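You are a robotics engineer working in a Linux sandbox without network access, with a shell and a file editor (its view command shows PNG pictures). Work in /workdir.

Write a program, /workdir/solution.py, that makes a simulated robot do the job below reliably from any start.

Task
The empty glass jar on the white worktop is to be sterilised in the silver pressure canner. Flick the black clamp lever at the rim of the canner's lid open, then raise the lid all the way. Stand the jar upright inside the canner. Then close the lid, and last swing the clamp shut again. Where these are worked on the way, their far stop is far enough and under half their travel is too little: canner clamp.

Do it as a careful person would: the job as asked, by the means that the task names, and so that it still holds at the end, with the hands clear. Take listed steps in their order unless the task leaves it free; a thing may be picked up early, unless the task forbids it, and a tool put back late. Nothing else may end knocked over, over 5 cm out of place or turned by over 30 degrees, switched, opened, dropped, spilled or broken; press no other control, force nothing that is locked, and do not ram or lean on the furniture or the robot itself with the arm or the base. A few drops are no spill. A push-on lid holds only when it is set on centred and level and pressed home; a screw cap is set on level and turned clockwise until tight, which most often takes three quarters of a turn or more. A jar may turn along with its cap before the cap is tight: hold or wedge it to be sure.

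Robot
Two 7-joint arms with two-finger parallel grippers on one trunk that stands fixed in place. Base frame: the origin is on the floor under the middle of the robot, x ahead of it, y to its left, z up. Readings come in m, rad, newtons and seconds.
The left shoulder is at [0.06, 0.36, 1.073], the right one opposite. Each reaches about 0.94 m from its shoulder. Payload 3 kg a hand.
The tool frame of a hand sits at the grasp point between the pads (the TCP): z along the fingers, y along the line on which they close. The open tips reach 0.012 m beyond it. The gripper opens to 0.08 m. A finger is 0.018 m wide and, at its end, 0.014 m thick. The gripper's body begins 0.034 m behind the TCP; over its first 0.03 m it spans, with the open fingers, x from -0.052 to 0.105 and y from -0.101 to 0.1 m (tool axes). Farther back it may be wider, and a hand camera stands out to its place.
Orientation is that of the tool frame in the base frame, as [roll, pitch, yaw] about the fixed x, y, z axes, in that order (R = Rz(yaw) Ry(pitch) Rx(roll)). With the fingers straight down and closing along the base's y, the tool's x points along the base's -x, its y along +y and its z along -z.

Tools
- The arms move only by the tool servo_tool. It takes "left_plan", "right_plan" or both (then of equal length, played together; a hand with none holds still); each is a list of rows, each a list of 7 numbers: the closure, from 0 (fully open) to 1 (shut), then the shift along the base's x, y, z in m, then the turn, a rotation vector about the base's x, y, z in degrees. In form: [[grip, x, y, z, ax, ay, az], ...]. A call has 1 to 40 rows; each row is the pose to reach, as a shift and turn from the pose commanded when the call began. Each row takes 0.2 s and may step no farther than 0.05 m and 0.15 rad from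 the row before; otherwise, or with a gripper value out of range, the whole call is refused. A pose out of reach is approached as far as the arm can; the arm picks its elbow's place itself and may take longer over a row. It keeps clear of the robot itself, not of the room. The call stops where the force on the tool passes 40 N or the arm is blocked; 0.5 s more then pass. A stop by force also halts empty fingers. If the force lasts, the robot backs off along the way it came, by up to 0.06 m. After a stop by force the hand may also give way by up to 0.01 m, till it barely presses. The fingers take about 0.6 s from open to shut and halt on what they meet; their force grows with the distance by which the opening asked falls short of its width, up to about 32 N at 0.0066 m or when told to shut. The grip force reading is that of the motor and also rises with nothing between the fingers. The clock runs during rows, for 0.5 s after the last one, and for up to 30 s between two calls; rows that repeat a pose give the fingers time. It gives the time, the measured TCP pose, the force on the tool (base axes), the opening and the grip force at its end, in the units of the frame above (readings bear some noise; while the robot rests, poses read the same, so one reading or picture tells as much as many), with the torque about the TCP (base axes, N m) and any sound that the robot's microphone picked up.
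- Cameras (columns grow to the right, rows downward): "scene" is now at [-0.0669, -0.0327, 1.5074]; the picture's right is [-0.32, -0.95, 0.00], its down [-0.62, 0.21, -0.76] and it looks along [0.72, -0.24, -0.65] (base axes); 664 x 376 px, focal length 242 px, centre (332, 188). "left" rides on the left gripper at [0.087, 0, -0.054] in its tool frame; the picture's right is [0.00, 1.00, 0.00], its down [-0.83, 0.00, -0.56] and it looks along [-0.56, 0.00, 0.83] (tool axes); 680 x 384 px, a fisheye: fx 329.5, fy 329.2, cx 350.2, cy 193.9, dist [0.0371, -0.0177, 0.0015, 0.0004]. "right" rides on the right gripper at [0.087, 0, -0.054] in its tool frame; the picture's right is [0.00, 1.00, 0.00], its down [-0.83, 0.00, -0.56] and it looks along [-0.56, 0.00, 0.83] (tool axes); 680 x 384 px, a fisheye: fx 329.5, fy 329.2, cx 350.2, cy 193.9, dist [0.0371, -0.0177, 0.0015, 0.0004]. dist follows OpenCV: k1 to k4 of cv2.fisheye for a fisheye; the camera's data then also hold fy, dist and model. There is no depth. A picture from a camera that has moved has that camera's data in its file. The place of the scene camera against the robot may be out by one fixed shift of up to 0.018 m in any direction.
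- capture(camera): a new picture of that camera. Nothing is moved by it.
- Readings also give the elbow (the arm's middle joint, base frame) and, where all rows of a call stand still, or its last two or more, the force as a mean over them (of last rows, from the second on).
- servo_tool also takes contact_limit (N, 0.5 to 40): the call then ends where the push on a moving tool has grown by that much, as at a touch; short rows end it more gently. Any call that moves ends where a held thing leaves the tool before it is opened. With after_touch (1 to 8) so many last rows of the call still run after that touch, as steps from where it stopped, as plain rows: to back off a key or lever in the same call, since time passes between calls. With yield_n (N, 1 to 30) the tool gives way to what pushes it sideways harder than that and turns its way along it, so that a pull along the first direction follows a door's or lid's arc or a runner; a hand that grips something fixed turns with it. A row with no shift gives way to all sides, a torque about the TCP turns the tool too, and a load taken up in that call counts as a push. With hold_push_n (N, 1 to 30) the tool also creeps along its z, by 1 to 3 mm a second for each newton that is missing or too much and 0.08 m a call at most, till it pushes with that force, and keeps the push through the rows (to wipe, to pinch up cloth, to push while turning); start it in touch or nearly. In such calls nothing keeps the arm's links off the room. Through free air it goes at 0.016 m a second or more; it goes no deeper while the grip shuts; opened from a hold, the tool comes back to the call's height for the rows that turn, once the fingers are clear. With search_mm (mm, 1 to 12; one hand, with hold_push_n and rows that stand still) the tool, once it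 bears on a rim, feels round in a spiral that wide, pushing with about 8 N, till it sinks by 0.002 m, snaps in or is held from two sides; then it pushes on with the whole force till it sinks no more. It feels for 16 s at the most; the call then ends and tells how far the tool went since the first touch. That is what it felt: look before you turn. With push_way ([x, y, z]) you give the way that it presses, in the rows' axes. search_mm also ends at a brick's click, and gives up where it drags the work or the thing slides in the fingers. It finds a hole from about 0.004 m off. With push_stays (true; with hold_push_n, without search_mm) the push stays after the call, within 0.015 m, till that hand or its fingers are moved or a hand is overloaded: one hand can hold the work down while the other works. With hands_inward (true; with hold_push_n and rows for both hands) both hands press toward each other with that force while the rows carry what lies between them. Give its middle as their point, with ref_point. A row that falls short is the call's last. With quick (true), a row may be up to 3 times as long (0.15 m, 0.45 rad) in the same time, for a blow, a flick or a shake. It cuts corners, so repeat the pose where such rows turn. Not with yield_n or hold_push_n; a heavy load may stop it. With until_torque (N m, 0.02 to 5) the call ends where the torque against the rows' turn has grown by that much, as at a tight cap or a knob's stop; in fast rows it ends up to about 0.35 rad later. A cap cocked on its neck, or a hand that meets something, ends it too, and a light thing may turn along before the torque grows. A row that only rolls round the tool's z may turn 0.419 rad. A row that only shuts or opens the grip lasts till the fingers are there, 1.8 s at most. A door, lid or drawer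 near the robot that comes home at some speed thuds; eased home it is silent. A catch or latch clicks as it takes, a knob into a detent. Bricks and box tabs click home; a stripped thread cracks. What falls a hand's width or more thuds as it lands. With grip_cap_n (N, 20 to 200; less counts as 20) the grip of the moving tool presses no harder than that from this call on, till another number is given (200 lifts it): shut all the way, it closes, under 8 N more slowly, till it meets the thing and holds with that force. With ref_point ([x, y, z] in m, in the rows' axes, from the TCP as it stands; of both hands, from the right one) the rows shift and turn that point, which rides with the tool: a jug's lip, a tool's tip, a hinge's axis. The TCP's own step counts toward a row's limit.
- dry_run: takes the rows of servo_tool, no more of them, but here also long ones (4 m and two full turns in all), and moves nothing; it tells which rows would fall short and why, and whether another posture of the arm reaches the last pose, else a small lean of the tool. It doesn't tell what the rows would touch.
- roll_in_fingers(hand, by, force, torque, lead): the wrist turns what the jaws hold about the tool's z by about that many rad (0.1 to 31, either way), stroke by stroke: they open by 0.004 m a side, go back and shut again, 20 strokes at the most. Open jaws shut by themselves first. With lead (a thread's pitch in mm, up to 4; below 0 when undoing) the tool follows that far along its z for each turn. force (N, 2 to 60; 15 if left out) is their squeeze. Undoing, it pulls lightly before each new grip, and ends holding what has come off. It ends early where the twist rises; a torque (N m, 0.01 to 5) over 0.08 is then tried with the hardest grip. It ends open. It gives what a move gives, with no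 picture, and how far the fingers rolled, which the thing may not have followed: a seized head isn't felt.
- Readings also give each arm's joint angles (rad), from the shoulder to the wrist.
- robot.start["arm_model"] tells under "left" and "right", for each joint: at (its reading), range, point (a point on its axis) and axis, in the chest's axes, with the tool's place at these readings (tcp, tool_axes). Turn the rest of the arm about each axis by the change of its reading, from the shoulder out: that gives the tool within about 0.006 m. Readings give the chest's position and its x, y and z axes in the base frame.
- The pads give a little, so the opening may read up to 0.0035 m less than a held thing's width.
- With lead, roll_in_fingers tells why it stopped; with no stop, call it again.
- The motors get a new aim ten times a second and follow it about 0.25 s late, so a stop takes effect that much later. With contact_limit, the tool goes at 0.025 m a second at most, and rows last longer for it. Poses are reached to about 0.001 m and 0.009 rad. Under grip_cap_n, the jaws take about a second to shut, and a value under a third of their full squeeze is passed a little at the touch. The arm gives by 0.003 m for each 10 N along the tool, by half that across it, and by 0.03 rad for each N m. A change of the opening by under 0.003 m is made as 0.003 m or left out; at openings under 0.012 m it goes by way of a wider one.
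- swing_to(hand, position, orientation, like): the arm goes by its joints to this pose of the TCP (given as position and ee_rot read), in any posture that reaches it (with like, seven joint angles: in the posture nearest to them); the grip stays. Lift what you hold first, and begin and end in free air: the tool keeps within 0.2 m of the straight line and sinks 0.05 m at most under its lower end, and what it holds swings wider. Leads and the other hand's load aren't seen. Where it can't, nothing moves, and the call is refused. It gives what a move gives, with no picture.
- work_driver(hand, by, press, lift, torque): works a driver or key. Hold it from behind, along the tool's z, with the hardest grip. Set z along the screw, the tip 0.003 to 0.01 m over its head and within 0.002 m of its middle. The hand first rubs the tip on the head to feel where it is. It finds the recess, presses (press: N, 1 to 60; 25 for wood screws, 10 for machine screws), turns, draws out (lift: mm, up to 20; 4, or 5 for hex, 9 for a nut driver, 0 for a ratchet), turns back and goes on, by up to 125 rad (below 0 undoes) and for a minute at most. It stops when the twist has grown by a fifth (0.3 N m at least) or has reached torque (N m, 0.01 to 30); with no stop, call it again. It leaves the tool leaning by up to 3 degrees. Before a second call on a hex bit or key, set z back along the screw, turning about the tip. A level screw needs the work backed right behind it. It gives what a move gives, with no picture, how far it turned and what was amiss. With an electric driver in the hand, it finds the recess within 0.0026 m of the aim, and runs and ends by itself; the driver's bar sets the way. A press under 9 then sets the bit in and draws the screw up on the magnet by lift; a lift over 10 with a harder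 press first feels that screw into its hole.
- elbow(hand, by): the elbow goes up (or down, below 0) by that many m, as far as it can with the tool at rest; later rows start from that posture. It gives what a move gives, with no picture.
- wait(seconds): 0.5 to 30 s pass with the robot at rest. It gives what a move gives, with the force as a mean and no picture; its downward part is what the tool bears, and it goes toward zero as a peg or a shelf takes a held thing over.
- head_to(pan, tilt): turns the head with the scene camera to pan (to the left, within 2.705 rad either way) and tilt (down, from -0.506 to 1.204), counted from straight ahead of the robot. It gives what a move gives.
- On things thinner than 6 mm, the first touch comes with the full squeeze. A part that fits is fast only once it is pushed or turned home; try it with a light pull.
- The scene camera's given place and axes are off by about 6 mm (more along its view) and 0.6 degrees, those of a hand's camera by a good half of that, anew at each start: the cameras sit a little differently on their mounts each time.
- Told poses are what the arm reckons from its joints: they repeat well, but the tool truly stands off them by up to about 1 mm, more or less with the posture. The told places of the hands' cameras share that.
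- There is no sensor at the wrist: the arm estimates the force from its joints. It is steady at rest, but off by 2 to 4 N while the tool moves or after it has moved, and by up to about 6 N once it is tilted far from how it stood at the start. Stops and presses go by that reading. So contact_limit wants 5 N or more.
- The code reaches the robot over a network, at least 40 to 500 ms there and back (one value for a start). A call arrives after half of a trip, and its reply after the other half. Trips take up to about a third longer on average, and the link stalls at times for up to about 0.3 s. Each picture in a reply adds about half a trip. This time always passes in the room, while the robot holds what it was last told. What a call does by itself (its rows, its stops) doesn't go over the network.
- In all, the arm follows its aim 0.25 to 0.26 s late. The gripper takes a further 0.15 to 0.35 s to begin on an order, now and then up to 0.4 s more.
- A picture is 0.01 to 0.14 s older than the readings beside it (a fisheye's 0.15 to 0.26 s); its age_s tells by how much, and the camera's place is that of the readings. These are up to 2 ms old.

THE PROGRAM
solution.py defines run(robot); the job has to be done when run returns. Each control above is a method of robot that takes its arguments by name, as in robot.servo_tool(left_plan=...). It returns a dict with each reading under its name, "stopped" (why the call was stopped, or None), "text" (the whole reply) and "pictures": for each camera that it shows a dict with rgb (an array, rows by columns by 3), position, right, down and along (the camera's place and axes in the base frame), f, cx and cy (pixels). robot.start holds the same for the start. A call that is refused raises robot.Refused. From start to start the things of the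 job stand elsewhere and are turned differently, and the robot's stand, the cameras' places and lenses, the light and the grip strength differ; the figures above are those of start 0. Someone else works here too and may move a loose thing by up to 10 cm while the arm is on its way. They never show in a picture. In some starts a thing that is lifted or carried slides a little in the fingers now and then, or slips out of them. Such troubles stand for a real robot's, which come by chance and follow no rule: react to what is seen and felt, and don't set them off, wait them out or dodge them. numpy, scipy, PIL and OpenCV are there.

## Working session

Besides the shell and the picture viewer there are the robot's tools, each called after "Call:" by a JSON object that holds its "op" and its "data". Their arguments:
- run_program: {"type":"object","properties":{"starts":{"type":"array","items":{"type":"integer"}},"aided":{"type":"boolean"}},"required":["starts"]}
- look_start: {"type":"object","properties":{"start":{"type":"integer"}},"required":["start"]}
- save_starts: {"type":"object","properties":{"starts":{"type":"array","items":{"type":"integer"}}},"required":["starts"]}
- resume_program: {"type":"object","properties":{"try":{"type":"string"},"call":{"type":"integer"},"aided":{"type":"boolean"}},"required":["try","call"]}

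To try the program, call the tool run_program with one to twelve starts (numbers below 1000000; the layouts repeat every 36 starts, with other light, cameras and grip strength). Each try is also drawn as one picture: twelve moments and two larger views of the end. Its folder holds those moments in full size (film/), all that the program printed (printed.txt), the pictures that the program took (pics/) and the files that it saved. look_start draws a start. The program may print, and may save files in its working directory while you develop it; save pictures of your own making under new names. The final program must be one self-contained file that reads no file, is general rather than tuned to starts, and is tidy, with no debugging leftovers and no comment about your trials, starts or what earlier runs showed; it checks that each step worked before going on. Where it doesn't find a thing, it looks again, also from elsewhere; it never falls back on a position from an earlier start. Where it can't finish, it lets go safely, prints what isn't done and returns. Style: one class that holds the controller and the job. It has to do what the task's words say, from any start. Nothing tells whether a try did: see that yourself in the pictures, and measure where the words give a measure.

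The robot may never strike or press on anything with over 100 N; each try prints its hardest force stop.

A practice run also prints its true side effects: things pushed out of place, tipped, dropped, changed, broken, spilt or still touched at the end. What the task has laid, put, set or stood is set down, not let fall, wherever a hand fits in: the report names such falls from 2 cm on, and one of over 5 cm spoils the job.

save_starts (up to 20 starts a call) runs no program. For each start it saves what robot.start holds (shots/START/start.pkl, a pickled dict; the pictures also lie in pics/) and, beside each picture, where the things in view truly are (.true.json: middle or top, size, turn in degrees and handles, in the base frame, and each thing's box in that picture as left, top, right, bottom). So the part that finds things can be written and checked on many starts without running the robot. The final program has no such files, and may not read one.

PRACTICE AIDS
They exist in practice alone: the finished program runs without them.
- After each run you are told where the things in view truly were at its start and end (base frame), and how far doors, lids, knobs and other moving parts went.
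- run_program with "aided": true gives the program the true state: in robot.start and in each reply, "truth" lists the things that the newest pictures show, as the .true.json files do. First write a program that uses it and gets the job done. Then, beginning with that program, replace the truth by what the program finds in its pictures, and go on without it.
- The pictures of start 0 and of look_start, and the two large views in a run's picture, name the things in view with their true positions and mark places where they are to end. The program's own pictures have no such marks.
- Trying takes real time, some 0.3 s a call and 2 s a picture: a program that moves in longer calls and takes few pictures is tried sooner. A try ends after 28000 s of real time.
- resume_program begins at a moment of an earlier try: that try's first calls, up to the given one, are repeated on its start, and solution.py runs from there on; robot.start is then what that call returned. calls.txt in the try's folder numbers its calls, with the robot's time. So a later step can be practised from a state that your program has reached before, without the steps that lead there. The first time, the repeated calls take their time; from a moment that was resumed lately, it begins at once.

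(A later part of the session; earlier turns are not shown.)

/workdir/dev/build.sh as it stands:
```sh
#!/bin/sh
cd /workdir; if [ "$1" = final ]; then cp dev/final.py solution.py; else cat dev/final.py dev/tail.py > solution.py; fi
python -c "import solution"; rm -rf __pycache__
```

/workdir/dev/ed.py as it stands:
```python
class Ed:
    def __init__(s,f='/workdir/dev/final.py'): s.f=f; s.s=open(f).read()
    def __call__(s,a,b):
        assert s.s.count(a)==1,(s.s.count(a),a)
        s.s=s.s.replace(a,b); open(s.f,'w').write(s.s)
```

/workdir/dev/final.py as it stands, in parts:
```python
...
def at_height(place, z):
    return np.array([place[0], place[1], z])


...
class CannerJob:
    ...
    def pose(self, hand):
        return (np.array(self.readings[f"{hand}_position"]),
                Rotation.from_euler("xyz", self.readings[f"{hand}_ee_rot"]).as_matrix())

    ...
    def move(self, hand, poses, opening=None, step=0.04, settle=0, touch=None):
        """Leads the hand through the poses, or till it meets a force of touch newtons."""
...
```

Call:
{"op": "run_program", "data": {"starts": [20,15], "aided": true}}

```text
start 20: the program ran to its end; ended at 300 s after 148 calls; force stops 1, the hardest at 40 N; side effects: none; picture: runs/028_start20/film.png
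truly, at the start (base frame, m): canner clamp middle [0.423, 0.326, 1.094], turned to 0.0 degrees (shut 0.0, open 90.0); canner lid middle [0.55, 0.326, 1.08], turned to -0.0 degrees (shut 0.0, open 100.0); cream jar middle [0.5, -0.117, 0.959], turned 120.0 degrees; canner vent middle [0.545, 0.266, 1.1], turned to -0.0 degrees (shut 0.0, open 50.0); ginger tin middle [0.808, 0.156, 1.391], turned -76.0 degrees; baking dresser left door middle [0.739, 0.104, 1.631], turned to 0.0 degrees (shut 0.0, open 105.0); mustard tin middle [0.808, -0.212, 1.391], turned -88.0 degrees
truly, at the end (base frame, m): canner clamp middle [0.425, 0.322, 1.094], turned to 0.0 degrees (shut 0.0, open 90.0); canner lid middle [0.552, 0.324, 1.08], turned to -0.0 degrees (shut 0.0, open 100.0); canner vent middle [0.548, 0.264, 1.1], turned to 0.1 degrees (shut 0.0, open 50.0); kitchen scale tare button middle [0.464, -0.385, 0.919], slid to -0.0 (shut 0.0, open 0.002); pressure canner middle [0.548, 0.324, 0.985], turned -89.0 degrees
truly, parts that move: canner clamp turns from 0 (shut) to 90 (open) degrees: 0 at the start, 0 to 90 on the way, 0 at the end; canner lid turns from 0 (shut) to 100 (open) degrees: -0 at the start, -0 to 100 on the way, -0 at the end; canner vent turns from 0 (shut) to 50 (open) degrees: -0 at the start, -0 to 0.1 on the way, 0.1 at the end; baking dresser left door turns from 0 (shut) to 105 (open) degrees: 0 at the start, 0 to 0 on the way, 0 at the end; kitchen scale tare button slides from 0 (shut) to 2 (open) mm: -0 at the start, -0 to -0 on the way, -0 at the end; baking left drawer slides from 0 (shut) to 345 (open) mm: 0 at the start, 0 to 0 on the way, 0 at the end; baking right drawer slides from 0 (shut) to 345 (open) mm: 0 at the start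, 0 to 0 on the way, 0 at the end; sifter crank turns from 0 (shut) to 360 (open) degrees: 0 at the start, 0 to 0 on the way, 0 at the end
Could not stand the jar in the canner yet: the hand is stopped before the jar stands
Done: the jar stands in the clamped canner

start 15: the program ran to its end; ended at 244 s after 110 calls; force stops 1, the hardest at 40 N; side effects: none; picture: runs/028_start15/film.png
truly, at the start (base frame, m): canner clamp middle [0.423, 0.049, 1.094], turned to 0.0 degrees (shut 0.0, open 90.0); canner lid middle [0.55, 0.049, 1.08], turned to -0.0 degrees (shut 0.0, open 100.0); cream jar middle [0.504, -0.178, 0.959], turned 174.0 degrees; canner vent middle [0.545, -0.011, 1.1], turned to -0.0 degrees (shut 0.0, open 50.0); baking dresser right door middle [0.739, -0.254, 1.631], turned to 0.0 degrees (shut 0.0, open 105.0); baking dresser left door middle [0.739, 0.104, 1.631], turned to 0.0 degrees (shut 0.0, open 105.0)
truly, at the end (base frame, m): canner clamp middle [0.412, 0.047, 1.094], turned to 0.0 degrees (shut 0.0, open 90.0); canner lid middle [0.539, 0.05, 1.08], turned to -0.0 degrees (shut 0.0, open 100.0); kitchen scale tare button middle [0.464, -0.385, 0.919], slid to -0.0 (shut 0.0, open 0.002)
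truly, parts that move: canner clamp turns from 0 (shut) to 90 (open) degrees: 0 at the start, 0 to 90 on the way, 0 at the end; canner lid turns from 0 (shut) to 100 (open) degrees: -0 at the start, -0 to 100 on the way, -0 at the end; canner vent turns from 0 (shut) to 50 (open) degrees: -0 at the start, -0 to 0.1 on the way, 0.1 at the end; baking dresser right door turns from 0 (shut) to 105 (open) degrees: 0 at the start, 0 to 0 on the way, 0 at the end; baking dresser left door turns from 0 (shut) to 105 (open) degrees: 0 at the start, 0 to 0 on the way, 0 at the end; kitchen scale tare button slides from 0 (shut) to 2 (open) mm: -0 at the start, -0 to -0 on the way, -0 at the end; baking right drawer slides from 0 (shut) to 345 (open) mm: 0 at the start, 0 to 0 on the way, 0 at the end; baking left drawer slides from 0 (shut) to 345 (open) mm: 0 at the start, 0 to 0 on the way, 0 at the end
Done: the jar stands in the clamped canner
```

```bash
cd /workdir/dev; python summ.py 028 | cut -c1-330; grep -h "feel_down<set_down\|set_down<load" ../runs/028_start15/log.txt | sed 's/ q \[.*\]//' | cut -c1-210
```

```text
start15 fit>0.61 other<0.39 e2.0 lever 0/0 89/90 89/90 -0/0 | jar m0.28 f0.78/1 s0.73/0 s0.53/1 m0.72/5 | rim 0.68/1 | lid 100/100 100/100 | set 1.037 1.036 1.037 1.036 1.035 1.035 1.042 1.04 1.018 1.013 | F9 open_lid
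    ~  set_down<load_jar 129.5 r [0.525, 0.059, 1.045] err [2.6, -1.9, -0.4] 0.2 F [7.2, -0.8, -5.9] op 0.0775 29.0  
start20 fit>0.58 other<0.43 e2.3 lever -1/0 87/90 87/90 -1/0 | jar m0.30 f0.84/0 s0.74/1 s0.61/1 m0.30 f0.83/0 s0.73/0 s0.55/1 m0.76/1 | rim 0.59/0 0.58/1 | lid 99.5/100 99.5/100 | set 1.036 1.035 1.036 1.036 1.036 1.036 1.036 1.036 1.036 1.035 0.991 0.99 1.033 1.032 1.019 1.017 | F8 open_lid
       PRINT Could not stand the jar in the canner yet: the hand is stopped before the jar stands
     joint margin [0.48 0.44 0.41 0.48 0.6  0.51 0.11]
set_down<load_jar 126.1 r [0.528, 0.06, 1.045] err [0.0, 0.0, 0.1] 0.2 F [0.4, -1.2, -4.5] op 0.0775 28.9  
!!feel_down<set_down 127.4 r [0.528, 0.06, 1.037] err [0.1, 0.1, 56.7] 0.3 F [1.6, -1.0, -4.8] op 0.0775 29.4 stopped in row 1 (right hand): the force on the tool changed by as much as was asked; the commanded 
!!feel_down<set_down 128.5 r [0.527, 0.06, 1.036] err [-0.3, 0.3, 56.3] 0.4 F [-0.8, -2.9, -3.3] op 0.0775 28.7 stopped in row 1 (right hand): the force on the tool changed by as much as was asked; the commande
set_down<load_jar 129.5 r [0.525, 0.059, 1.045] err [2.6, -1.9, -0.4] 0.2 F [7.2, -0.8, -5.9] op 0.0775 29.0  
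!!feel_down<set_down 130.8 r [0.524, 0.06, 1.037] err [1.5, -1.2, 56.7] 0.5 F [3.4, 0.0, -5.3] op 0.0775 28.7 stopped in row 1 (right hand): the force on the tool changed by as much as was asked; the commanded 
!!feel_down<set_down 131.9 r [0.524, 0.061, 1.036] err [1.3, -0.0, 56.3] 0.5 F [3.3, -1.2, -4.8] op 0.0775 29.1 stopped in row 1 (right hand): the force on the tool changed by as much as was asked; the commande
set_down<load_jar 132.9 r [0.531, 0.059, 1.044] err [-1.0, -0.3, -0.5] 0.7 F [-1.7, -1.5, -5.5] op 0.0775 28.9  
!!feel_down<set_down 134.3 r [0.531, 0.058, 1.035] err [-1.8, -0.6, 55.4] 1.1 F [1.2, -0.9, -3.5] op 0.0775 28.5 stopped in row 1 (right hand): the force on the tool passed its limit at 40 N (the readings are f
!!feel_down<set_down 135.3 r [0.531, 0.059, 1.035] err [-1.6, -0.5, 54.9] 1.3 F [-1.6, -0.9, -4.7] op 0.0775 29.0 stopped in row 1 (right hand): the force on the tool changed by as much as was asked; the comman
set_down<load_jar 136.4 r [0.519, 0.061, 1.046] err [1.6, -1.1, 0.8] 0.8 F [3.7, -2.2, -1.7] op 0.0775 29.2  
!!feel_down<set_down 137.6 r [0.519, 0.062, 1.042] err [1.2, -0.3, 61.7] 0.5 F [4.3, 0.7, -6.1] op 0.0775 28.7 stopped in row 1 (right hand): the force on the tool changed by as much as was asked; the commanded
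!!feel_down<set_down 138.7 r [0.518, 0.062, 1.04] err [0.3, -0.1, 60.1] 0.2 F [-0.3, 0.2, -3.4] op 0.0775 29.2 stopped in row 1 (right hand): the force on the tool changed by as much as was asked; the commanded
set_down<load_jar 139.7 r [0.538, 0.058, 1.045] err [0.2, 0.3, 0.1] 0.2 F [-0.1, -1.2, -3.2] op 0.0775 29.2  
!!feel_down<set_down 141.8 r [0.538, 0.058, 1.018] err [0.3, -0.5, 37.6] 0.1 F [2.9, -1.5, -5.1] op 0.0775 28.6 stopped in row 2 (right hand): the force on the tool changed by as much as was asked; the commande
!!feel_down<set_down 143.0 r [0.537, 0.058, 1.013] err [-0.2, -0.3, 33.3] 0.1 F [0.8, -1.8, -5.2] op 0.0775 28.7 stopped in row 1 (right hand): the force on the tool changed by as much as was asked; the command
```

```bash
cd /workdir/dev; cat > e9.py <<'E'
from ed import Ed
rep=Ed()
rep('''        """Lowers the hand to this height, or till it is stopped twice; tells how low it came."""
        place, turned = self.aim[hand]
        for _ in range(2):
            self.move(hand, [(at_height(place, z), turned)], touch=6)
            if not self.readings["stopped"]:
                break
        return self.pose(hand)[0][2]
''','''        """Lowers the hand gently to this height, or till it sinks no more; tells how low it came."""
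        place, turned = self.aim[hand]
        height = np.inf
        for _ in range(5):
            self.move(hand, [(at_height(place, z), turned)], touch=6)
            before, height = height, self.pose(hand)[0][2]
            if not self.readings["stopped"] or before - height < 0.0015:
                break
        return height
''')
E
python e9.py; ./build.sh; awk 'length>100' final.py; python -m pyflakes final.py; sed -n '/# The jar$/,/# The controller/p' final.py
```

```text
        graze = np.degrees(np.arcsin(0.035 / np.maximum(distance(view["position"], guesses), 0.035)))
        print("Not done: " + ", ".join(left) if left else "Done: the jar stands in the clamped canner")
        This keeps the wrist in reach and off the cupboard, and shows the camera the lid's underside.
            self.move("left", [self.knob_pose(angle) for angle in np.arange(min(start, 3), -2, -0.5)],
        """Moves the fingers from the jar's neck down to its body, a surer hold, if there is room."""
        """Lowers the jar till it stands and lets go; a hand caught on the pot's rim tries beside it."""
        """Lowers the hand gently to this height, or till it sinks no more; tells how low it came."""
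            if self.in_reach(hand, (place, turned)) and (wrist[0] < cupboard or wrist[2] < CUPBOARD_Z):
            count = 1 + int(max(np.linalg.norm(end[:3] - start[:3]) / step, abs(end[3] - start[3]) / 7))
            self.glide(hand, [clear, front, at_height(front, max(clear[2], CARRY_Z + 0.01))], step=0.025)
                                  orientation=Rotation.from_matrix(pose[1]).as_euler("xyz").tolist(),
    # The jar

    def stand_jar(self):
        jar = self.find_jar()
        by_distance = sorted(HANDS, key=lambda hand: distance(SHOULDER[hand], jar))
        for hand in by_distance:
            if self.reaches_down(hand, jar) and self.reaches_down(hand, self.canner):
                self.load_jar(hand, jar)
                return
        self.bring_jar_near(by_distance[0], jar)

    def find_jar(self):
        """Looks over the worktop beside the canner, and again from nearer where in doubt."""
        for hand, offset in JAR_LOOKOUTS:
            lookout = self.on_canner(offset)
            for needed in (0.55, 0.48):
                places = (self.canner[0] - 0.025, lookout[1]) + grid((0.225, 0.3), (151, 201))
                places = places[distance(places, self.canner) > 0.15]
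                jar, score = fit_jar(self.look(hand, lookout), places)
                if score > needed:
                    return jar
                if score < 0.38:
                    break
                lookout = (np.clip(jar[0] - 0.1, 0.35, self.canner[0] - 0.03), jar[1], LOOK_Z)
        raise RuntimeError("the jar is not seen standing on the worktop")

    def sight_jar(self, hand, expected, tolerance):
        jar, score = fit_jar(self.capture(hand), expected + grid((0.045, 0.045), (61, 61)))
        if score < 0.35 or distance(jar, expected) > tolerance:
            raise RuntimeError("the jar is no longer where it was seen")
        return jar

    def shaft(self, jar):
        """Where the hand can rise and sink near the jar, clear of the cupboard and the handles."""
        aside = jar[1] - self.canner[1]
        return np.array([min(jar[0], self.canner[0] - 0.01),
                         self.canner[1] + np.copysign(max(abs(aside), 0.22), aside)])

    def pick_jar(self, hand, jar):
        """Takes the jar from above and lifts it off the worktop; tells where the hand then is."""
        # The camera's side of the hand is turned away from the canner; a hand that
        # has to lean does so about the line on which its fingers close.
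        upright = self.reaches_down(hand, jar)
        yaw = bearing(jar - SHOULDER[hand][:2])
        if upright:
            yaw += np.clip(bearing(self.canner[:2] - jar) - yaw, -95, 95)
        shaft = self.shaft(jar)
        self.park_other(hand)
        self.glide(hand, [at_height(shaft, CARRY_Z), at_height(shaft, HOVER_Z + 0.01),
                          at_height(jar, HOVER_Z)], yaw, opening=WIDE, settle=2)
        jar = self.sight_jar(hand, jar, 0.012)
        above, turned = self.hover(hand, at_height(jar, CLEAR_Z), yaw)
        self.move(hand, [(above, turned)])
        if self.feel_down(hand, NECK_Z) > NECK_Z + 0.007:
            raise RuntimeError("the fingers came down on the jar")
        self.sight_jar(hand, jar, 0.008)
        if upright:
            self.reach_round_body(hand)
        self.grip(hand, 0)
        self.check_hold(hand)
        self.grasp_z = self.aim[hand][0][2]
        lifted = at_height(jar, self.grasp_z + 0.03)
        self.move(hand, [(lifted, turned)], step=0.015)
        self.check_hold(hand)
        return lifted

    def reach_round_body(self, hand):
        """Moves the fingers from the jar's neck down to its body, a surer hold, if there is room."""
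        neck = self.aim[hand]
        # The body barely fits between the fingers, so they first centre the jar by its neck.
        self.grip(hand, 0.072)
        self.grip(hand, WIDE)
        if self.feel_down(hand, BODY_Z) > BODY_Z + 0.007:
            self.move(hand, [neck])

    def holds_jar(self, hand):
        return self.opening(hand) > 0.058 and self.readings[f"{hand}_grip_force"] > 3

    def check_hold(self, hand):
        if not self.holds_jar(hand):
            raise RuntimeError("the jar is not in the fingers")

    def set_down(self, hand):
        """Lowers the jar till it stands and lets go; a hand caught on the pot's rim tries beside it."""
        place, turned = self.aim[hand]
        for aside in (0, 0.005, -0.005, 0.01, -0.01):
            self.move(hand, [(place, turned), (place + aside * turned[:, 1], turned)])
            if self.feel_down(hand, self.grasp_z - 0.01) < self.grasp_z + 0.03:
                self.withdraw(hand)
                return
        raise RuntimeError("the hand is stopped before the jar stands")

    def bring_jar_near(self, hand, jar):
        """Moves the jar to the canner's side, where both hands reach it."""
        lifted = self.pick_jar(hand, jar)
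        goal = self.on_canner((-0.06, np.copysign(0.27, jar[1] - self.canner[1]), lifted[2]))
        try:
            self.move(hand, [(goal, self.aim[hand][1])], step=0.03)
        except RuntimeError:
            if self.holds_jar(hand):
                self.set_down(hand)
            raise
        self.set_down(hand)

    def load_jar(self, hand, jar):
        lifted = self.pick_jar(hand, jar)
        way_up = [at_height(self.shaft(jar), z) for z in (lifted[2], CARRY_Z)]
        try:
            self.glide(hand, way_up, step=0.03)
            self.centre_over_pot(hand)
            # The camera's side of the hand needs the more room in the pot's mouth.
            spot = at_height(self.canner, CLEAR_Z) - 0.007 * self.aim[hand][1][:, 0]
            self.glide(hand, [at_height(spot, CARRY_Z), spot], step=0.03)
            self.set_down(hand)
        except RuntimeError:
            if self.holds_jar(hand):
                self.glide(hand, [at_height(self.aim[hand][0], CARRY_Z), *way_up[::-1]], step=0.03)
                self.set_down(hand)
            raise

    def centre_over_pot(self, hand):
        """Brings the jar over the pot's mouth, which leaves the hand little room."""
        levels = [((0.12, 0.12, 0), (49, 49, 1), 4, 5), ((0.006, 0.006, 0), (13, 13, 1), 2.5, 1),
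                  ((0.002, 0.002, 0), (9, 9, 1), 1.5, 1)]
        for _ in range(3):
            expected = self.canner
            self.glide(hand, [at_height(expected, CARRY_Z)], step=0.03, settle=2)
            self.check_hold(hand)
            rim, score = fit_outline(self.capture(hand), POT_RIM, expected, levels)
            if score < 0.38:
                break
            self.canner = rim
            if distance(rim, expected) < 0.01:
                return
        raise RuntimeError("the pot's mouth is not seen under the jar")
    # The controller
python3.13: No module named pyflakes
```

Call:
{"op": "run_program", "data": {"starts": [37,46,47,58,61,64,66,69,75,88,91,139], "aided": true}}

```text
start 37: the program ran to its end; ended at 229 s after 99 calls; force stops 0; side effects: none; picture: runs/029_start37/film.png
truly, at the start (base frame, m): canner clamp middle [0.423, 0.257, 1.094], turned to 0.0 degrees (shut 0.0, open 90.0); canner lid middle [0.55, 0.257, 1.08], turned to -0.0 degrees (shut 0.0, open 100.0); cream jar middle [0.464, -0.218, 0.959], turned 92.0 degrees; canner vent middle [0.545, 0.197, 1.1], turned to -0.0 degrees (shut 0.0, open 50.0)
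truly, at the end (base frame, m): canner clamp middle [0.423, 0.252, 1.094], turned to 0.0 degrees (shut 0.0, open 90.0); canner lid middle [0.55, 0.255, 1.08], turned to -0.0 degrees (shut 0.0, open 100.0); canner vent middle [0.547, 0.195, 1.1], turned to 0.0 degrees (shut 0.0, open 50.0); kitchen scale tare button middle [0.464, -0.435, 0.919], slid to -0.0 (shut 0.0, open 0.002)
truly, parts that move: canner clamp turns from 0 (shut) to 90 (open) degrees: 0 at the start, 0 to 90 on the way, 0 at the end; canner lid turns from 0 (shut) to 100 (open) degrees: -0 at the start, -0 to 100 on the way, -0 at the end; canner vent turns from 0 (shut) to 50 (open) degrees: -0 at the start, -0 to 0.1 on the way, 0 at the end; kitchen scale tare button slides from 0 (shut) to 2 (open) mm: -0 at the start, -0 to -0 on the way, -0 at the end; baking left drawer slides from 0 (shut) to 345 (open) mm: 0 at the start, 0 to 0 on the way, 0 at the end; baking dresser left door turns from 0 (shut) to 105 (open) degrees: 0 at the start, 0 to 0 on the way, 0 at the end; baking right drawer slides from 0 (shut) to 345 (open) mm: 0 at the start, 0 to 0 on the way, 0 at the end; sifter crank turns from 0 (shut) to 360 (open) degrees: 0 at the start, 0 to 0 on the way, 0 at the end
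Done: the jar stands in the clamped canner

start 46: the program ran to its end; ended at 365 s after 162 calls; force stops 0; side effects: none; picture: runs/029_start46/film.png
truly, at the start (base frame, m): canner clamp middle [0.554, 0.1, 1.094], turned to 0.0 degrees (shut 0.0, open 90.0); canner lid middle [0.681, 0.1, 1.08], turned to -0.0 degrees (shut 0.0, open 100.0); cream jar middle [0.594, -0.157, 0.959], turned -75.0 degrees; canner vent middle [0.676, 0.04, 1.1], turned to -0.0 degrees (shut 0.0, open 50.0)
truly, at the end (base frame, m): canner clamp middle [0.552, 0.093, 1.094], turned to 90.0 degrees (shut 0.0, open 90.0); canner lid middle [0.834, 0.106, 1.197], turned to 100.0 degrees (shut 0.0, open 100.0); cream jar middle [0.641, -0.179, 0.959], turned -73.0 degrees; pressure canner top [0.683, 0.097, 0.905], turned -87.0 degrees
truly, parts that move: canner clamp turns from 0 (shut) to 90 (open) degrees: 0 at the start, 0 to 90 on the way, 90 at the end; canner lid turns from 0 (shut) to 100 (open) degrees: -0 at the start, -0 to 100 on the way, 100 at the end; canner vent turns from 0 (shut) to 50 (open) degrees: -0 at the start, -0 to -0 on the way, 0 at the end; baking left drawer slides from 0 (shut) to 345 (open) mm: 0 at the start, 0 to 0 on the way, 0 at the end; kitchen scale tare button slides from 0 (shut) to 2 (open) mm: -0 at the start, -0 to -0 on the way, -0 at the end; baking right drawer slides from 0 (shut) to 345 (open) mm: 0 at the start, 0 to 0 on the way, 0 at the end; baking dresser left door turns from 0 (shut) to 105 (open) degrees: 0 at the start, 0 to 0 on the way, 0 at the end
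Could not stand the jar in the canner yet: the jar is no longer where it was seen
Not done: stand the jar in the canner, close the lid, shut the clamp

start 47: the program ran to its end; ended at 228 s after 97 calls; force stops 0; side effects: none; picture: runs/029_start47/film.png
truly, at the start (base frame, m): canner clamp middle [0.473, 0.299, 1.094], turned to 0.0 degrees (shut 0.0, open 90.0); canner lid middle [0.6, 0.299, 1.08], turned to -0.0 degrees (shut 0.0, open 100.0); cream jar middle [0.562, -0.075, 0.959], turned 158.0 degrees; canner vent middle [0.595, 0.239, 1.1], turned to -0.0 degrees (shut 0.0, open 50.0)
truly, at the end (base frame, m): canner clamp middle [0.475, 0.29, 1.094], turned to 0.0 degrees (shut 0.0, open 90.0); canner lid middle [0.602, 0.297, 1.08], turned to -0.0 degrees (shut 0.0, open 100.0); canner vent middle [0.6, 0.237, 1.1], turned to 0.0 degrees (shut 0.0, open 50.0)
truly, parts that move: canner clamp turns from 0 (shut) to 90 (open) degrees: 0 at the start, 0 to 90 on the way, 0 at the end; canner lid turns from 0 (shut) to 100 (open) degrees: -0 at the start, -0 to 100 on the way, -0 at the end; canner vent turns from 0 (shut) to 50 (open) degrees: -0 at the start, -0 to -0 on the way, 0 at the end; baking left drawer slides from 0 (shut) to 345 (open) mm: 0 at the start, 0 to 0 on the way, 0 at the end; kitchen scale tare button slides from 0 (shut) to 2 (open) mm: -0 at the start, -0 to -0 on the way, -0 at the end; sifter crank turns from 0 (shut) to 360 (open) degrees: 0 at the start, 0 to 0 on the way, 0 at the end; baking dresser left door turns from 0 (shut) to 105 (open) degrees: 0 at the start, 0 to 0 on the way, 0 at the end; baking right drawer slides from 0 (shut) to 345 (open) mm: 0 at the start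, 0 to 0 on the way, 0 at the end
Done: the jar stands in the clamped canner

start 58: the program ran to its end; ended at 233 s after 97 calls; force stops 0; side effects: none; picture: runs/029_start58/film.png
truly, at the start (base frame, m): canner clamp middle [0.423, -0.053, 1.094], turned to 0.0 degrees (shut 0.0, open 90.0); canner lid middle [0.55, -0.053, 1.08], turned to -0.0 degrees (shut 0.0, open 100.0); cream jar middle [0.526, -0.266, 0.959], turned 96.0 degrees; sage tin middle [0.807, -0.389, 1.391], turned -97.0 degrees; mustard tin middle [0.808, -0.312, 1.391], turned -88.0 degrees; paprika tin middle [0.807, -0.238, 1.391], turned -76.0 degrees; baking dresser right door middle [0.739, -0.354, 1.631], turned to 0.0 degrees (shut 0.0, open 105.0); allspice tin middle [0.809, -0.163, 1.391], turned -81.0 degrees; canner vent middle [0.545, -0.113, 1.1], turned to -0.0 degrees (shut 0.0, open 50.0); cinnamon tin middle [0.808, 0.13, 1.391], turned -85.0 degrees; nutmeg tin middle [0.806, -0.087, 1.391], turned -98.0 degrees; ginger tin middle [0.808, 0.056, 1.391], turned -76.0 degrees; baking dresser left door middle [0.739, 0.004, 1.631], turned to 0.0 degrees (shut 0.0, open 105.0); cloves tin middle [0.806, -0.018, 1.391], turned -102.0 degrees
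truly, at the end (base frame, m): canner clamp middle [0.424, -0.06, 1.094], turned to 0.0 degrees (shut 0.0, open 90.0); canner lid middle [0.551, -0.056, 1.08], turned to -0.0 degrees (shut 0.0, open 100.0); kitchen scale tare button middle [0.464, -0.485, 0.919], slid to -0.0 (shut 0.0, open 0.002); canner vent middle [0.547, -0.116, 1.1], turned to 0.0 degrees (shut 0.0, open 50.0)
truly, parts that move: canner clamp turns from 0 (shut) to 90 (open) degrees: 0 at the start, 0 to 90 on the way, 0 at the end; canner lid turns from 0 (shut) to 100 (open) degrees: -0 at the start, -0 to 100 on the way, -0 at the end; baking dresser right door turns from 0 (shut) to 105 (open) degrees: 0 at the start, 0 to 0 on the way, 0 at the end; canner vent turns from 0 (shut) to 50 (open) degrees: -0 at the start, -0 to -0 on the way, 0 at the end; baking dresser left door turns from 0 (shut) to 105 (open) degrees: 0 at the start, 0 to 0 on the way, 0 at the end; kitchen scale tare button slides from 0 (shut) to 2 (open) mm: -0 at the start, -0 to -0 on the way, -0 at the end; baking right drawer slides from 0 (shut) to 345 (open) mm: 0 at the start, 0 to 0 on the way, 0 at the end; baking left drawer slides from 0 (shut) to 345 (open) mm: 0 at the start, 0 to 0 on the way, 0 at the end
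Done: the jar stands in the clamped canner

start 61: the program ran to its end; ended at 281 s after 121 calls; force stops 0; side effects: none; picture: runs/029_start61/film.png
truly, at the start (base frame, m): canner clamp middle [0.523, 0.214, 1.094], turned to 0.0 degrees (shut 0.0, open 90.0); canner lid middle [0.65, 0.214, 1.08], turned to -0.0 degrees (shut 0.0, open 100.0); cream jar middle [0.757, -0.155, 0.959], turned -23.0 degrees; canner vent middle [0.645, 0.154, 1.1], turned to -0.0 degrees (shut 0.0, open 50.0); cinnamon tin middle [0.909, 0.23, 1.391], turned -85.0 degrees; ginger tin middle [0.908, 0.156, 1.391], turned -76.0 degrees
truly, at the end (base frame, m): canner clamp middle [0.526, 0.206, 1.094], turned to 0.0 degrees (shut 0.0, open 90.0); canner lid middle [0.653, 0.211, 1.08], turned to -0.0 degrees (shut 0.0, open 100.0)
truly, parts that move: canner clamp turns from 0 (shut) to 90 (open) degrees: 0 at the start, 0 to 90 on the way, 0 at the end; canner lid turns from 0 (shut) to 100 (open) degrees: -0 at the start, -0 to 100 on the way, -0 at the end; canner vent turns from 0 (shut) to 50 (open) degrees: -0 at the start, -0 to 0.1 on the way, 0 at the end; baking left drawer slides from 0 (shut) to 345 (open) mm: 0 at the start, 0 to 0 on the way, 0 at the end; kitchen scale tare button slides from 0 (shut) to 2 (open) mm: -0 at the start, -0 to -0 on the way, -0 at the end; baking dresser left door turns from 0 (shut) to 105 (open) degrees: 0 at the start, 0 to 0 on the way, 0 at the end; baking right drawer slides from 0 (shut) to 345 (open) mm: 0 at the start, 0 to 0 on the way, 0 at the end
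Done: the jar stands in the clamped canner

start 64: the program ran to its end; ended at 250 s after 99 calls; force stops 0; side effects: none; picture: runs/029_start64/film.png
truly, at the start (base frame, m): canner clamp middle [0.473, 0.229, 1.094], turned to 0.0 degrees (shut 0.0, open 90.0); canner lid middle [0.6, 0.229, 1.08], turned to -0.0 degrees (shut 0.0, open 100.0); cream jar middle [0.696, -0.023, 0.959], turned -95.0 degrees; canner vent middle [0.595, 0.169, 1.1], turned to -0.0 degrees (shut 0.0, open 50.0)
truly, at the end (base frame, m): canner clamp middle [0.472, 0.232, 1.094], turned to -0.0 degrees (shut 0.0, open 90.0); canner lid middle [0.599, 0.23, 1.08], turned to -0.0 degrees (shut 0.0, open 100.0); canner vent middle [0.593, 0.17, 1.1], turned to 0.0 degrees (shut 0.0, open 50.0)
truly, parts that move: canner clamp turns from 0 (shut) to 90 (open) degrees: 0 at the start, 0 to 90 on the way, -0 at the end; canner lid turns from 0 (shut) to 100 (open) degrees: -0 at the start, -0 to 100 on the way, -0 at the end; canner vent turns from 0 (shut) to 50 (open) degrees: -0 at the start, -0 to -0 on the way, 0 at the end; baking left drawer slides from 0 (shut) to 345 (open) mm: 0 at the start, 0 to 0 on the way, 0 at the end; kitchen scale tare button slides from 0 (shut) to 2 (open) mm: -0 at the start, -0 to -0 on the way, -0 at the end; baking dresser left door turns from 0 (shut) to 105 (open) degrees: 0 at the start, 0 to 0 on the way, 0 at the end; baking right drawer slides from 0 (shut) to 345 (open) mm: 0 at the start, 0 to 0 on the way, 0 at the end; sifter crank turns from 0 (shut) to 360 (open) degrees: 0 at the start, 0 to 0 on the way, 0 at the end
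Done: the jar stands in the clamped canner

start 66: the program ran to its end; ended at 240 s after 107 calls; force stops 0; side effects: none; picture: runs/029_start66/film.png
truly, at the start (base frame, m): canner clamp middle [0.423, 0.087, 1.094], turned to 0.0 degrees (shut 0.0, open 90.0); canner lid middle [0.55, 0.087, 1.08], turned to -0.0 degrees (shut 0.0, open 100.0); cream jar middle [0.42, -0.126, 0.959], turned -3.0 degrees; cinnamon tin middle [0.809, 0.23, 1.391], turned -85.0 degrees; ginger tin middle [0.808, 0.156, 1.391], turned -76.0 degrees; canner vent middle [0.545, 0.027, 1.1], turned to -0.0 degrees (shut 0.0, open 50.0); baking dresser left door middle [0.739, 0.104, 1.631], turned to 0.0 degrees (shut 0.0, open 105.0); cloves tin middle [0.806, 0.082, 1.391], turned -102.0 degrees; nutmeg tin middle [0.806, 0.012, 1.391], turned -98.0 degrees
truly, at the end (base frame, m): canner clamp middle [0.425, 0.075, 1.094], turned to 0.0 degrees (shut 0.0, open 90.0); canner lid middle [0.552, 0.083, 1.08], turned to -0.0 degrees (shut 0.0, open 100.0); kitchen scale tare button middle [0.464, -0.385, 0.919], slid to -0.0 (shut 0.0, open 0.002)
truly, parts that move: canner clamp turns from 0 (shut) to 90 (open) degrees: 0 at the start, 0 to 90 on the way, 0 at the end; canner lid turns from 0 (shut) to 100 (open) degrees: -0 at the start, -0 to 100 on the way, -0 at the end; canner vent turns from 0 (shut) to 50 (open) degrees: -0 at the start, -0 to 0.1 on the way, 0 at the end; baking dresser left door turns from 0 (shut) to 105 (open) degrees: 0 at the start, 0 to 0 on the way, 0 at the end; kitchen scale tare button slides from 0 (shut) to 2 (open) mm: -0 at the start, -0 to -0 on the way, -0 at the end; baking right drawer slides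 from 0 (shut) to 345 (open) mm: 0 at the start, 0 to 0 on the way, 0 at the end; baking left drawer slides from 0 (shut) to 345 (open) mm: 0 at the start, 0 to 0 on the way, 0 at the end
Could not stand the jar in the canner yet: the jar is no longer where it was seen
Done: the jar stands in the clamped canner

start 69: the program ran to its end; ended at 239 s after 99 calls; force stops 0; side effects: none; picture: runs/029_start69/film.png
truly, at the start (base frame, m): canner clamp middle [0.423, 0.039, 1.094], turned to 0.0 degrees (shut 0.0, open 90.0); canner lid middle [0.55, 0.039, 1.08], turned to -0.0 degrees (shut 0.0, open 100.0); cream jar middle [0.621, -0.191, 0.959], turned 92.0 degrees; paprika tin middle [0.807, -0.188, 1.391], turned -76.0 degrees; mustard tin middle [0.808, -0.262, 1.391], turned -88.0 degrees; baking dresser right door middle [0.739, -0.304, 1.631], turned to 0.0 degrees (shut 0.0, open 105.0); cinnamon tin middle [0.809, 0.18, 1.391], turned -85.0 degrees; allspice tin middle [0.809, -0.113, 1.391], turned -81.0 degrees; canner vent middle [0.545, -0.021, 1.1], turned to -0.0 degrees (shut 0.0, open 50.0); ginger tin middle [0.808, 0.106, 1.391], turned -76.0 degrees; sage tin middle [0.807, -0.339, 1.391], turned -97.0 degrees; nutmeg tin middle [0.806, -0.038, 1.391], turned -98.0 degrees; baking dresser left door middle [0.739, 0.054, 1.631], turned to 0.0 degrees (shut 0.0, open 105.0); cloves tin middle [0.806, 0.032, 1.391], turned -102.0 degrees; thyme tin middle [0.806, -0.415, 1.391], turned -90.0 degrees
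truly, at the end (base frame, m): canner clamp middle [0.424, 0.032, 1.094], turned to 0.0 degrees (shut 0.0, open 90.0); canner lid middle [0.551, 0.036, 1.08], turned to -0.0 degrees (shut 0.0, open 100.0); kitchen scale tare button middle [0.464, -0.435, 0.919], slid to -0.0 (shut 0.0, open 0.002)
truly, parts that move: canner clamp turns from 0 (shut) to 90 (open) degrees: 0 at the start, 0 to 90 on the way, 0 at the end; canner lid turns from 0 (shut) to 100 (open) degrees: -0 at the start, -0 to 100 on the way, -0 at the end; baking dresser right door turns from 0 (shut) to 105 (open) degrees: 0 at the start, 0 to 0 on the way, 0 at the end; canner vent turns from 0 (shut) to 50 (open) degrees: -0 at the start, -0 to -0 on the way, 0 at the end; baking dresser left door turns from 0 (shut) to 105 (open) degrees: 0 at the start, 0 to 0 on the way, 0 at the end; kitchen scale tare button slides from 0 (shut) to 2 (open) mm: -0 at the start, -0 to -0 on the way, -0 at the end; baking right drawer slides from 0 (shut) to 345 (open) mm: 0 at the start, 0 to 0 on the way, 0 at the end; baking left drawer slides from 0 (shut) to 345 (open) mm: 0 at the start, 0 to 0 on the way, 0 at the end
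Done: the jar stands in the clamped canner

start 75: the program ran to its end; ended at 279 s after 108 calls; force stops 0; side effects: none; picture: runs/029_start75/film.png
truly, at the start (base frame, m): canner clamp middle [0.428, 0.1, 1.094], turned to 0.0 degrees (shut 0.0, open 90.0); canner lid middle [0.555, 0.1, 1.08], turned to -0.0 degrees (shut 0.0, open 100.0); cream jar middle [0.477, -0.153, 0.959], turned 104.0 degrees; canner vent middle [0.55, 0.04, 1.1], turned to -0.0 degrees (shut 0.0, open 50.0); cinnamon tin middle [0.858, 0.18, 1.391], turned -85.0 degrees; ginger tin middle [0.858, 0.106, 1.391], turned -76.0 degrees; baking dresser left door middle [0.789, 0.054, 1.631], turned to 0.0 degrees (shut 0.0, open 105.0)
truly, at the end (base frame, m): canner clamp middle [0.43, 0.089, 1.094], turned to 0.0 degrees (shut 0.0, open 90.0); canner lid middle [0.557, 0.096, 1.08], turned to -0.0 degrees (shut 0.0, open 100.0)
truly, parts that move: canner clamp turns from 0 (shut) to 90 (open) degrees: 0 at the start, 0 to 90 on the way, 0 at the end; canner lid turns from 0 (shut) to 100 (open) degrees: -0 at the start, -0 to 100 on the way, -0 at the end; canner vent turns from 0 (shut) to 50 (open) degrees: -0 at the start, -0 to 0.1 on the way, 0 at the end; baking dresser left door turns from 0 (shut) to 105 (open) degrees: 0 at the start, 0 to 0 on the way, 0 at the end; kitchen scale tare button slides from 0 (shut) to 2 (open) mm: -0 at the start, -0 to -0 on the way, -0 at the end; baking left drawer slides from 0 (shut) to 345 (open) mm: 0 at the start, 0 to 0 on the way, 0 at the end; baking right drawer slides from 0 (shut) to 345 (open) mm: 0 at the start, 0 to 0 on the way, 0 at the end
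Could not stand the jar in the canner yet: the jar is no longer where it was seen
Done: the jar stands in the clamped canner

start 88: the program ran to its end; ended at 249 s after 98 calls; force stops 0; side effects: none; picture: runs/029_start88/film.png
truly, at the start (base frame, m): canner clamp middle [0.508, 0.1, 1.094], turned to 0.0 degrees (shut 0.0, open 90.0); canner lid middle [0.635, 0.1, 1.08], turned to -0.0 degrees (shut 0.0, open 100.0); cream jar middle [0.606, -0.161, 0.959], turned 14.0 degrees; canner vent middle [0.63, 0.04, 1.1], turned to -0.0 degrees (shut 0.0, open 50.0); nutmeg tin middle [0.856, -0.037, 1.391], turned -98.0 degrees; cloves tin middle [0.856, 0.032, 1.391], turned -102.0 degrees; ginger tin middle [0.858, 0.106, 1.391], turned -76.0 degrees; baking dresser left door middle [0.789, 0.054, 1.631], turned to 0.0 degrees (shut 0.0, open 105.0)
truly, at the end (base frame, m): canner clamp middle [0.507, 0.097, 1.094], turned to 0.0 degrees (shut 0.0, open 90.0); canner lid middle [0.634, 0.099, 1.08], turned to -0.0 degrees (shut 0.0, open 100.0)
truly, parts that move: canner clamp turns from 0 (shut) to 90 (open) degrees: 0 at the start, 0 to 90 on the way, 0 at the end; canner lid turns from 0 (shut) to 100 (open) degrees: -0 at the start, -0 to 100 on the way, -0 at the end; canner vent turns from 0 (shut) to 50 (open) degrees: -0 at the start, -0 to -0 on the way, 0 at the end; baking dresser left door turns from 0 (shut) to 105 (open) degrees: 0 at the start, 0 to 0 on the way, 0 at the end; baking left drawer slides from 0 (shut) to 345 (open) mm: 0 at the start, 0 to 0 on the way, 0 at the end; kitchen scale tare button slides from 0 (shut) to 2 (open) mm: -0 at the start, -0 to -0 on the way, -0 at the end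; baking right drawer slides from 0 (shut) to 345 (open) mm: 0 at the start, 0 to 0 on the way, 0 at the end
Done: the jar stands in the clamped canner

start 91: the program ran to its end; ended at 255 s after 98 calls; force stops 0; side effects: none; picture: runs/029_start91/film.png
truly, at the start (base frame, m): canner clamp middle [0.423, 0.271, 1.094], turned to 0.0 degrees (shut 0.0, open 90.0); canner lid middle [0.55, 0.271, 1.08], turned to -0.0 degrees (shut 0.0, open 100.0); cream jar middle [0.554, -0.17, 0.959], turned 14.0 degrees; canner vent middle [0.545, 0.211, 1.1], turned to -0.0 degrees (shut 0.0, open 50.0); cinnamon tin middle [0.808, 0.18, 1.391], turned -85.0 degrees
truly, at the end (base frame, m): canner clamp middle [0.425, 0.263, 1.094], turned to 0.0 degrees (shut 0.0, open 90.0); canner lid middle [0.552, 0.268, 1.08], turned to -0.0 degrees (shut 0.0, open 100.0); canner vent middle [0.549, 0.208, 1.1], turned to 0.0 degrees (shut 0.0, open 50.0); kitchen scale tare button middle [0.464, -0.435, 0.919], slid to -0.0 (shut 0.0, open 0.002)
truly, parts that move: canner clamp turns from 0 (shut) to 90 (open) degrees: 0 at the start, 0 to 90 on the way, 0 at the end; canner lid turns from 0 (shut) to 100 (open) degrees: -0 at the start, -0 to 100 on the way, -0 at the end; canner vent turns from 0 (shut) to 50 (open) degrees: -0 at the start, -0 to 0.1 on the way, 0 at the end; kitchen scale tare button slides from 0 (shut) to 2 (open) mm: -0 at the start, -0 to -0 on the way, -0 at the end; baking left drawer slides from 0 (shut) to 345 (open) mm: 0 at the start, 0 to 0 on the way, 0 at the end; baking dresser left door turns from 0 (shut) to 105 (open) degrees: 0 at the start, 0 to 0 on the way, 0 at the end; baking right drawer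 slides from 0 (shut) to 345 (open) mm: 0 at the start, 0 to 0 on the way, 0 at the end; sifter crank turns from 0 (shut) to 360 (open) degrees: 0 at the start, 0 to 0 on the way, 0 at the end
Done: the jar stands in the clamped canner

start 139: the program ran to its end; ended at 277 s after 108 calls; force stops 0; side effects: none; picture: runs/029_start139/film.png
truly, at the start (base frame, m): canner clamp middle [0.523, 0.121, 1.094], turned to 0.0 degrees (shut 0.0, open 90.0); canner lid middle [0.65, 0.121, 1.08], turned to -0.0 degrees (shut 0.0, open 100.0); cream jar middle [0.6, -0.194, 0.959], turned 137.0 degrees; canner vent middle [0.645, 0.061, 1.1], turned to -0.0 degrees (shut 0.0, open 50.0)
truly, at the end (base frame, m): canner clamp middle [0.524, 0.12, 1.094], turned to 0.0 degrees (shut 0.0, open 90.0); canner lid middle [0.651, 0.121, 1.08], turned to -0.0 degrees (shut 0.0, open 100.0)
truly, parts that move: canner clamp turns from 0 (shut) to 90 (open) degrees: 0 at the start, 0 to 90 on the way, 0 at the end; canner lid turns from 0 (shut) to 100 (open) degrees: -0 at the start, -0 to 100 on the way, -0 at the end; canner vent turns from 0 (shut) to 50 (open) degrees: -0 at the start, -0 to 0.1 on the way, 0 at the end; baking left drawer slides from 0 (shut) to 345 (open) mm: 0 at the start, 0 to 0 on the way, 0 at the end; kitchen scale tare button slides from 0 (shut) to 2 (open) mm: -0 at the start, -0 to -0 on the way, -0 at the end; baking dresser left door turns from 0 (shut) to 105 (open) degrees: 0 at the start, 0 to 0 on the way, 0 at the end; baking right drawer slides from 0 (shut) to 345 (open) mm: 0 at the start, 0 to 0 on the way, 0 at the end
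Could not stand the jar in the canner yet: the jar is no longer where it was seen
Done: the jar stands in the clamped canner
```

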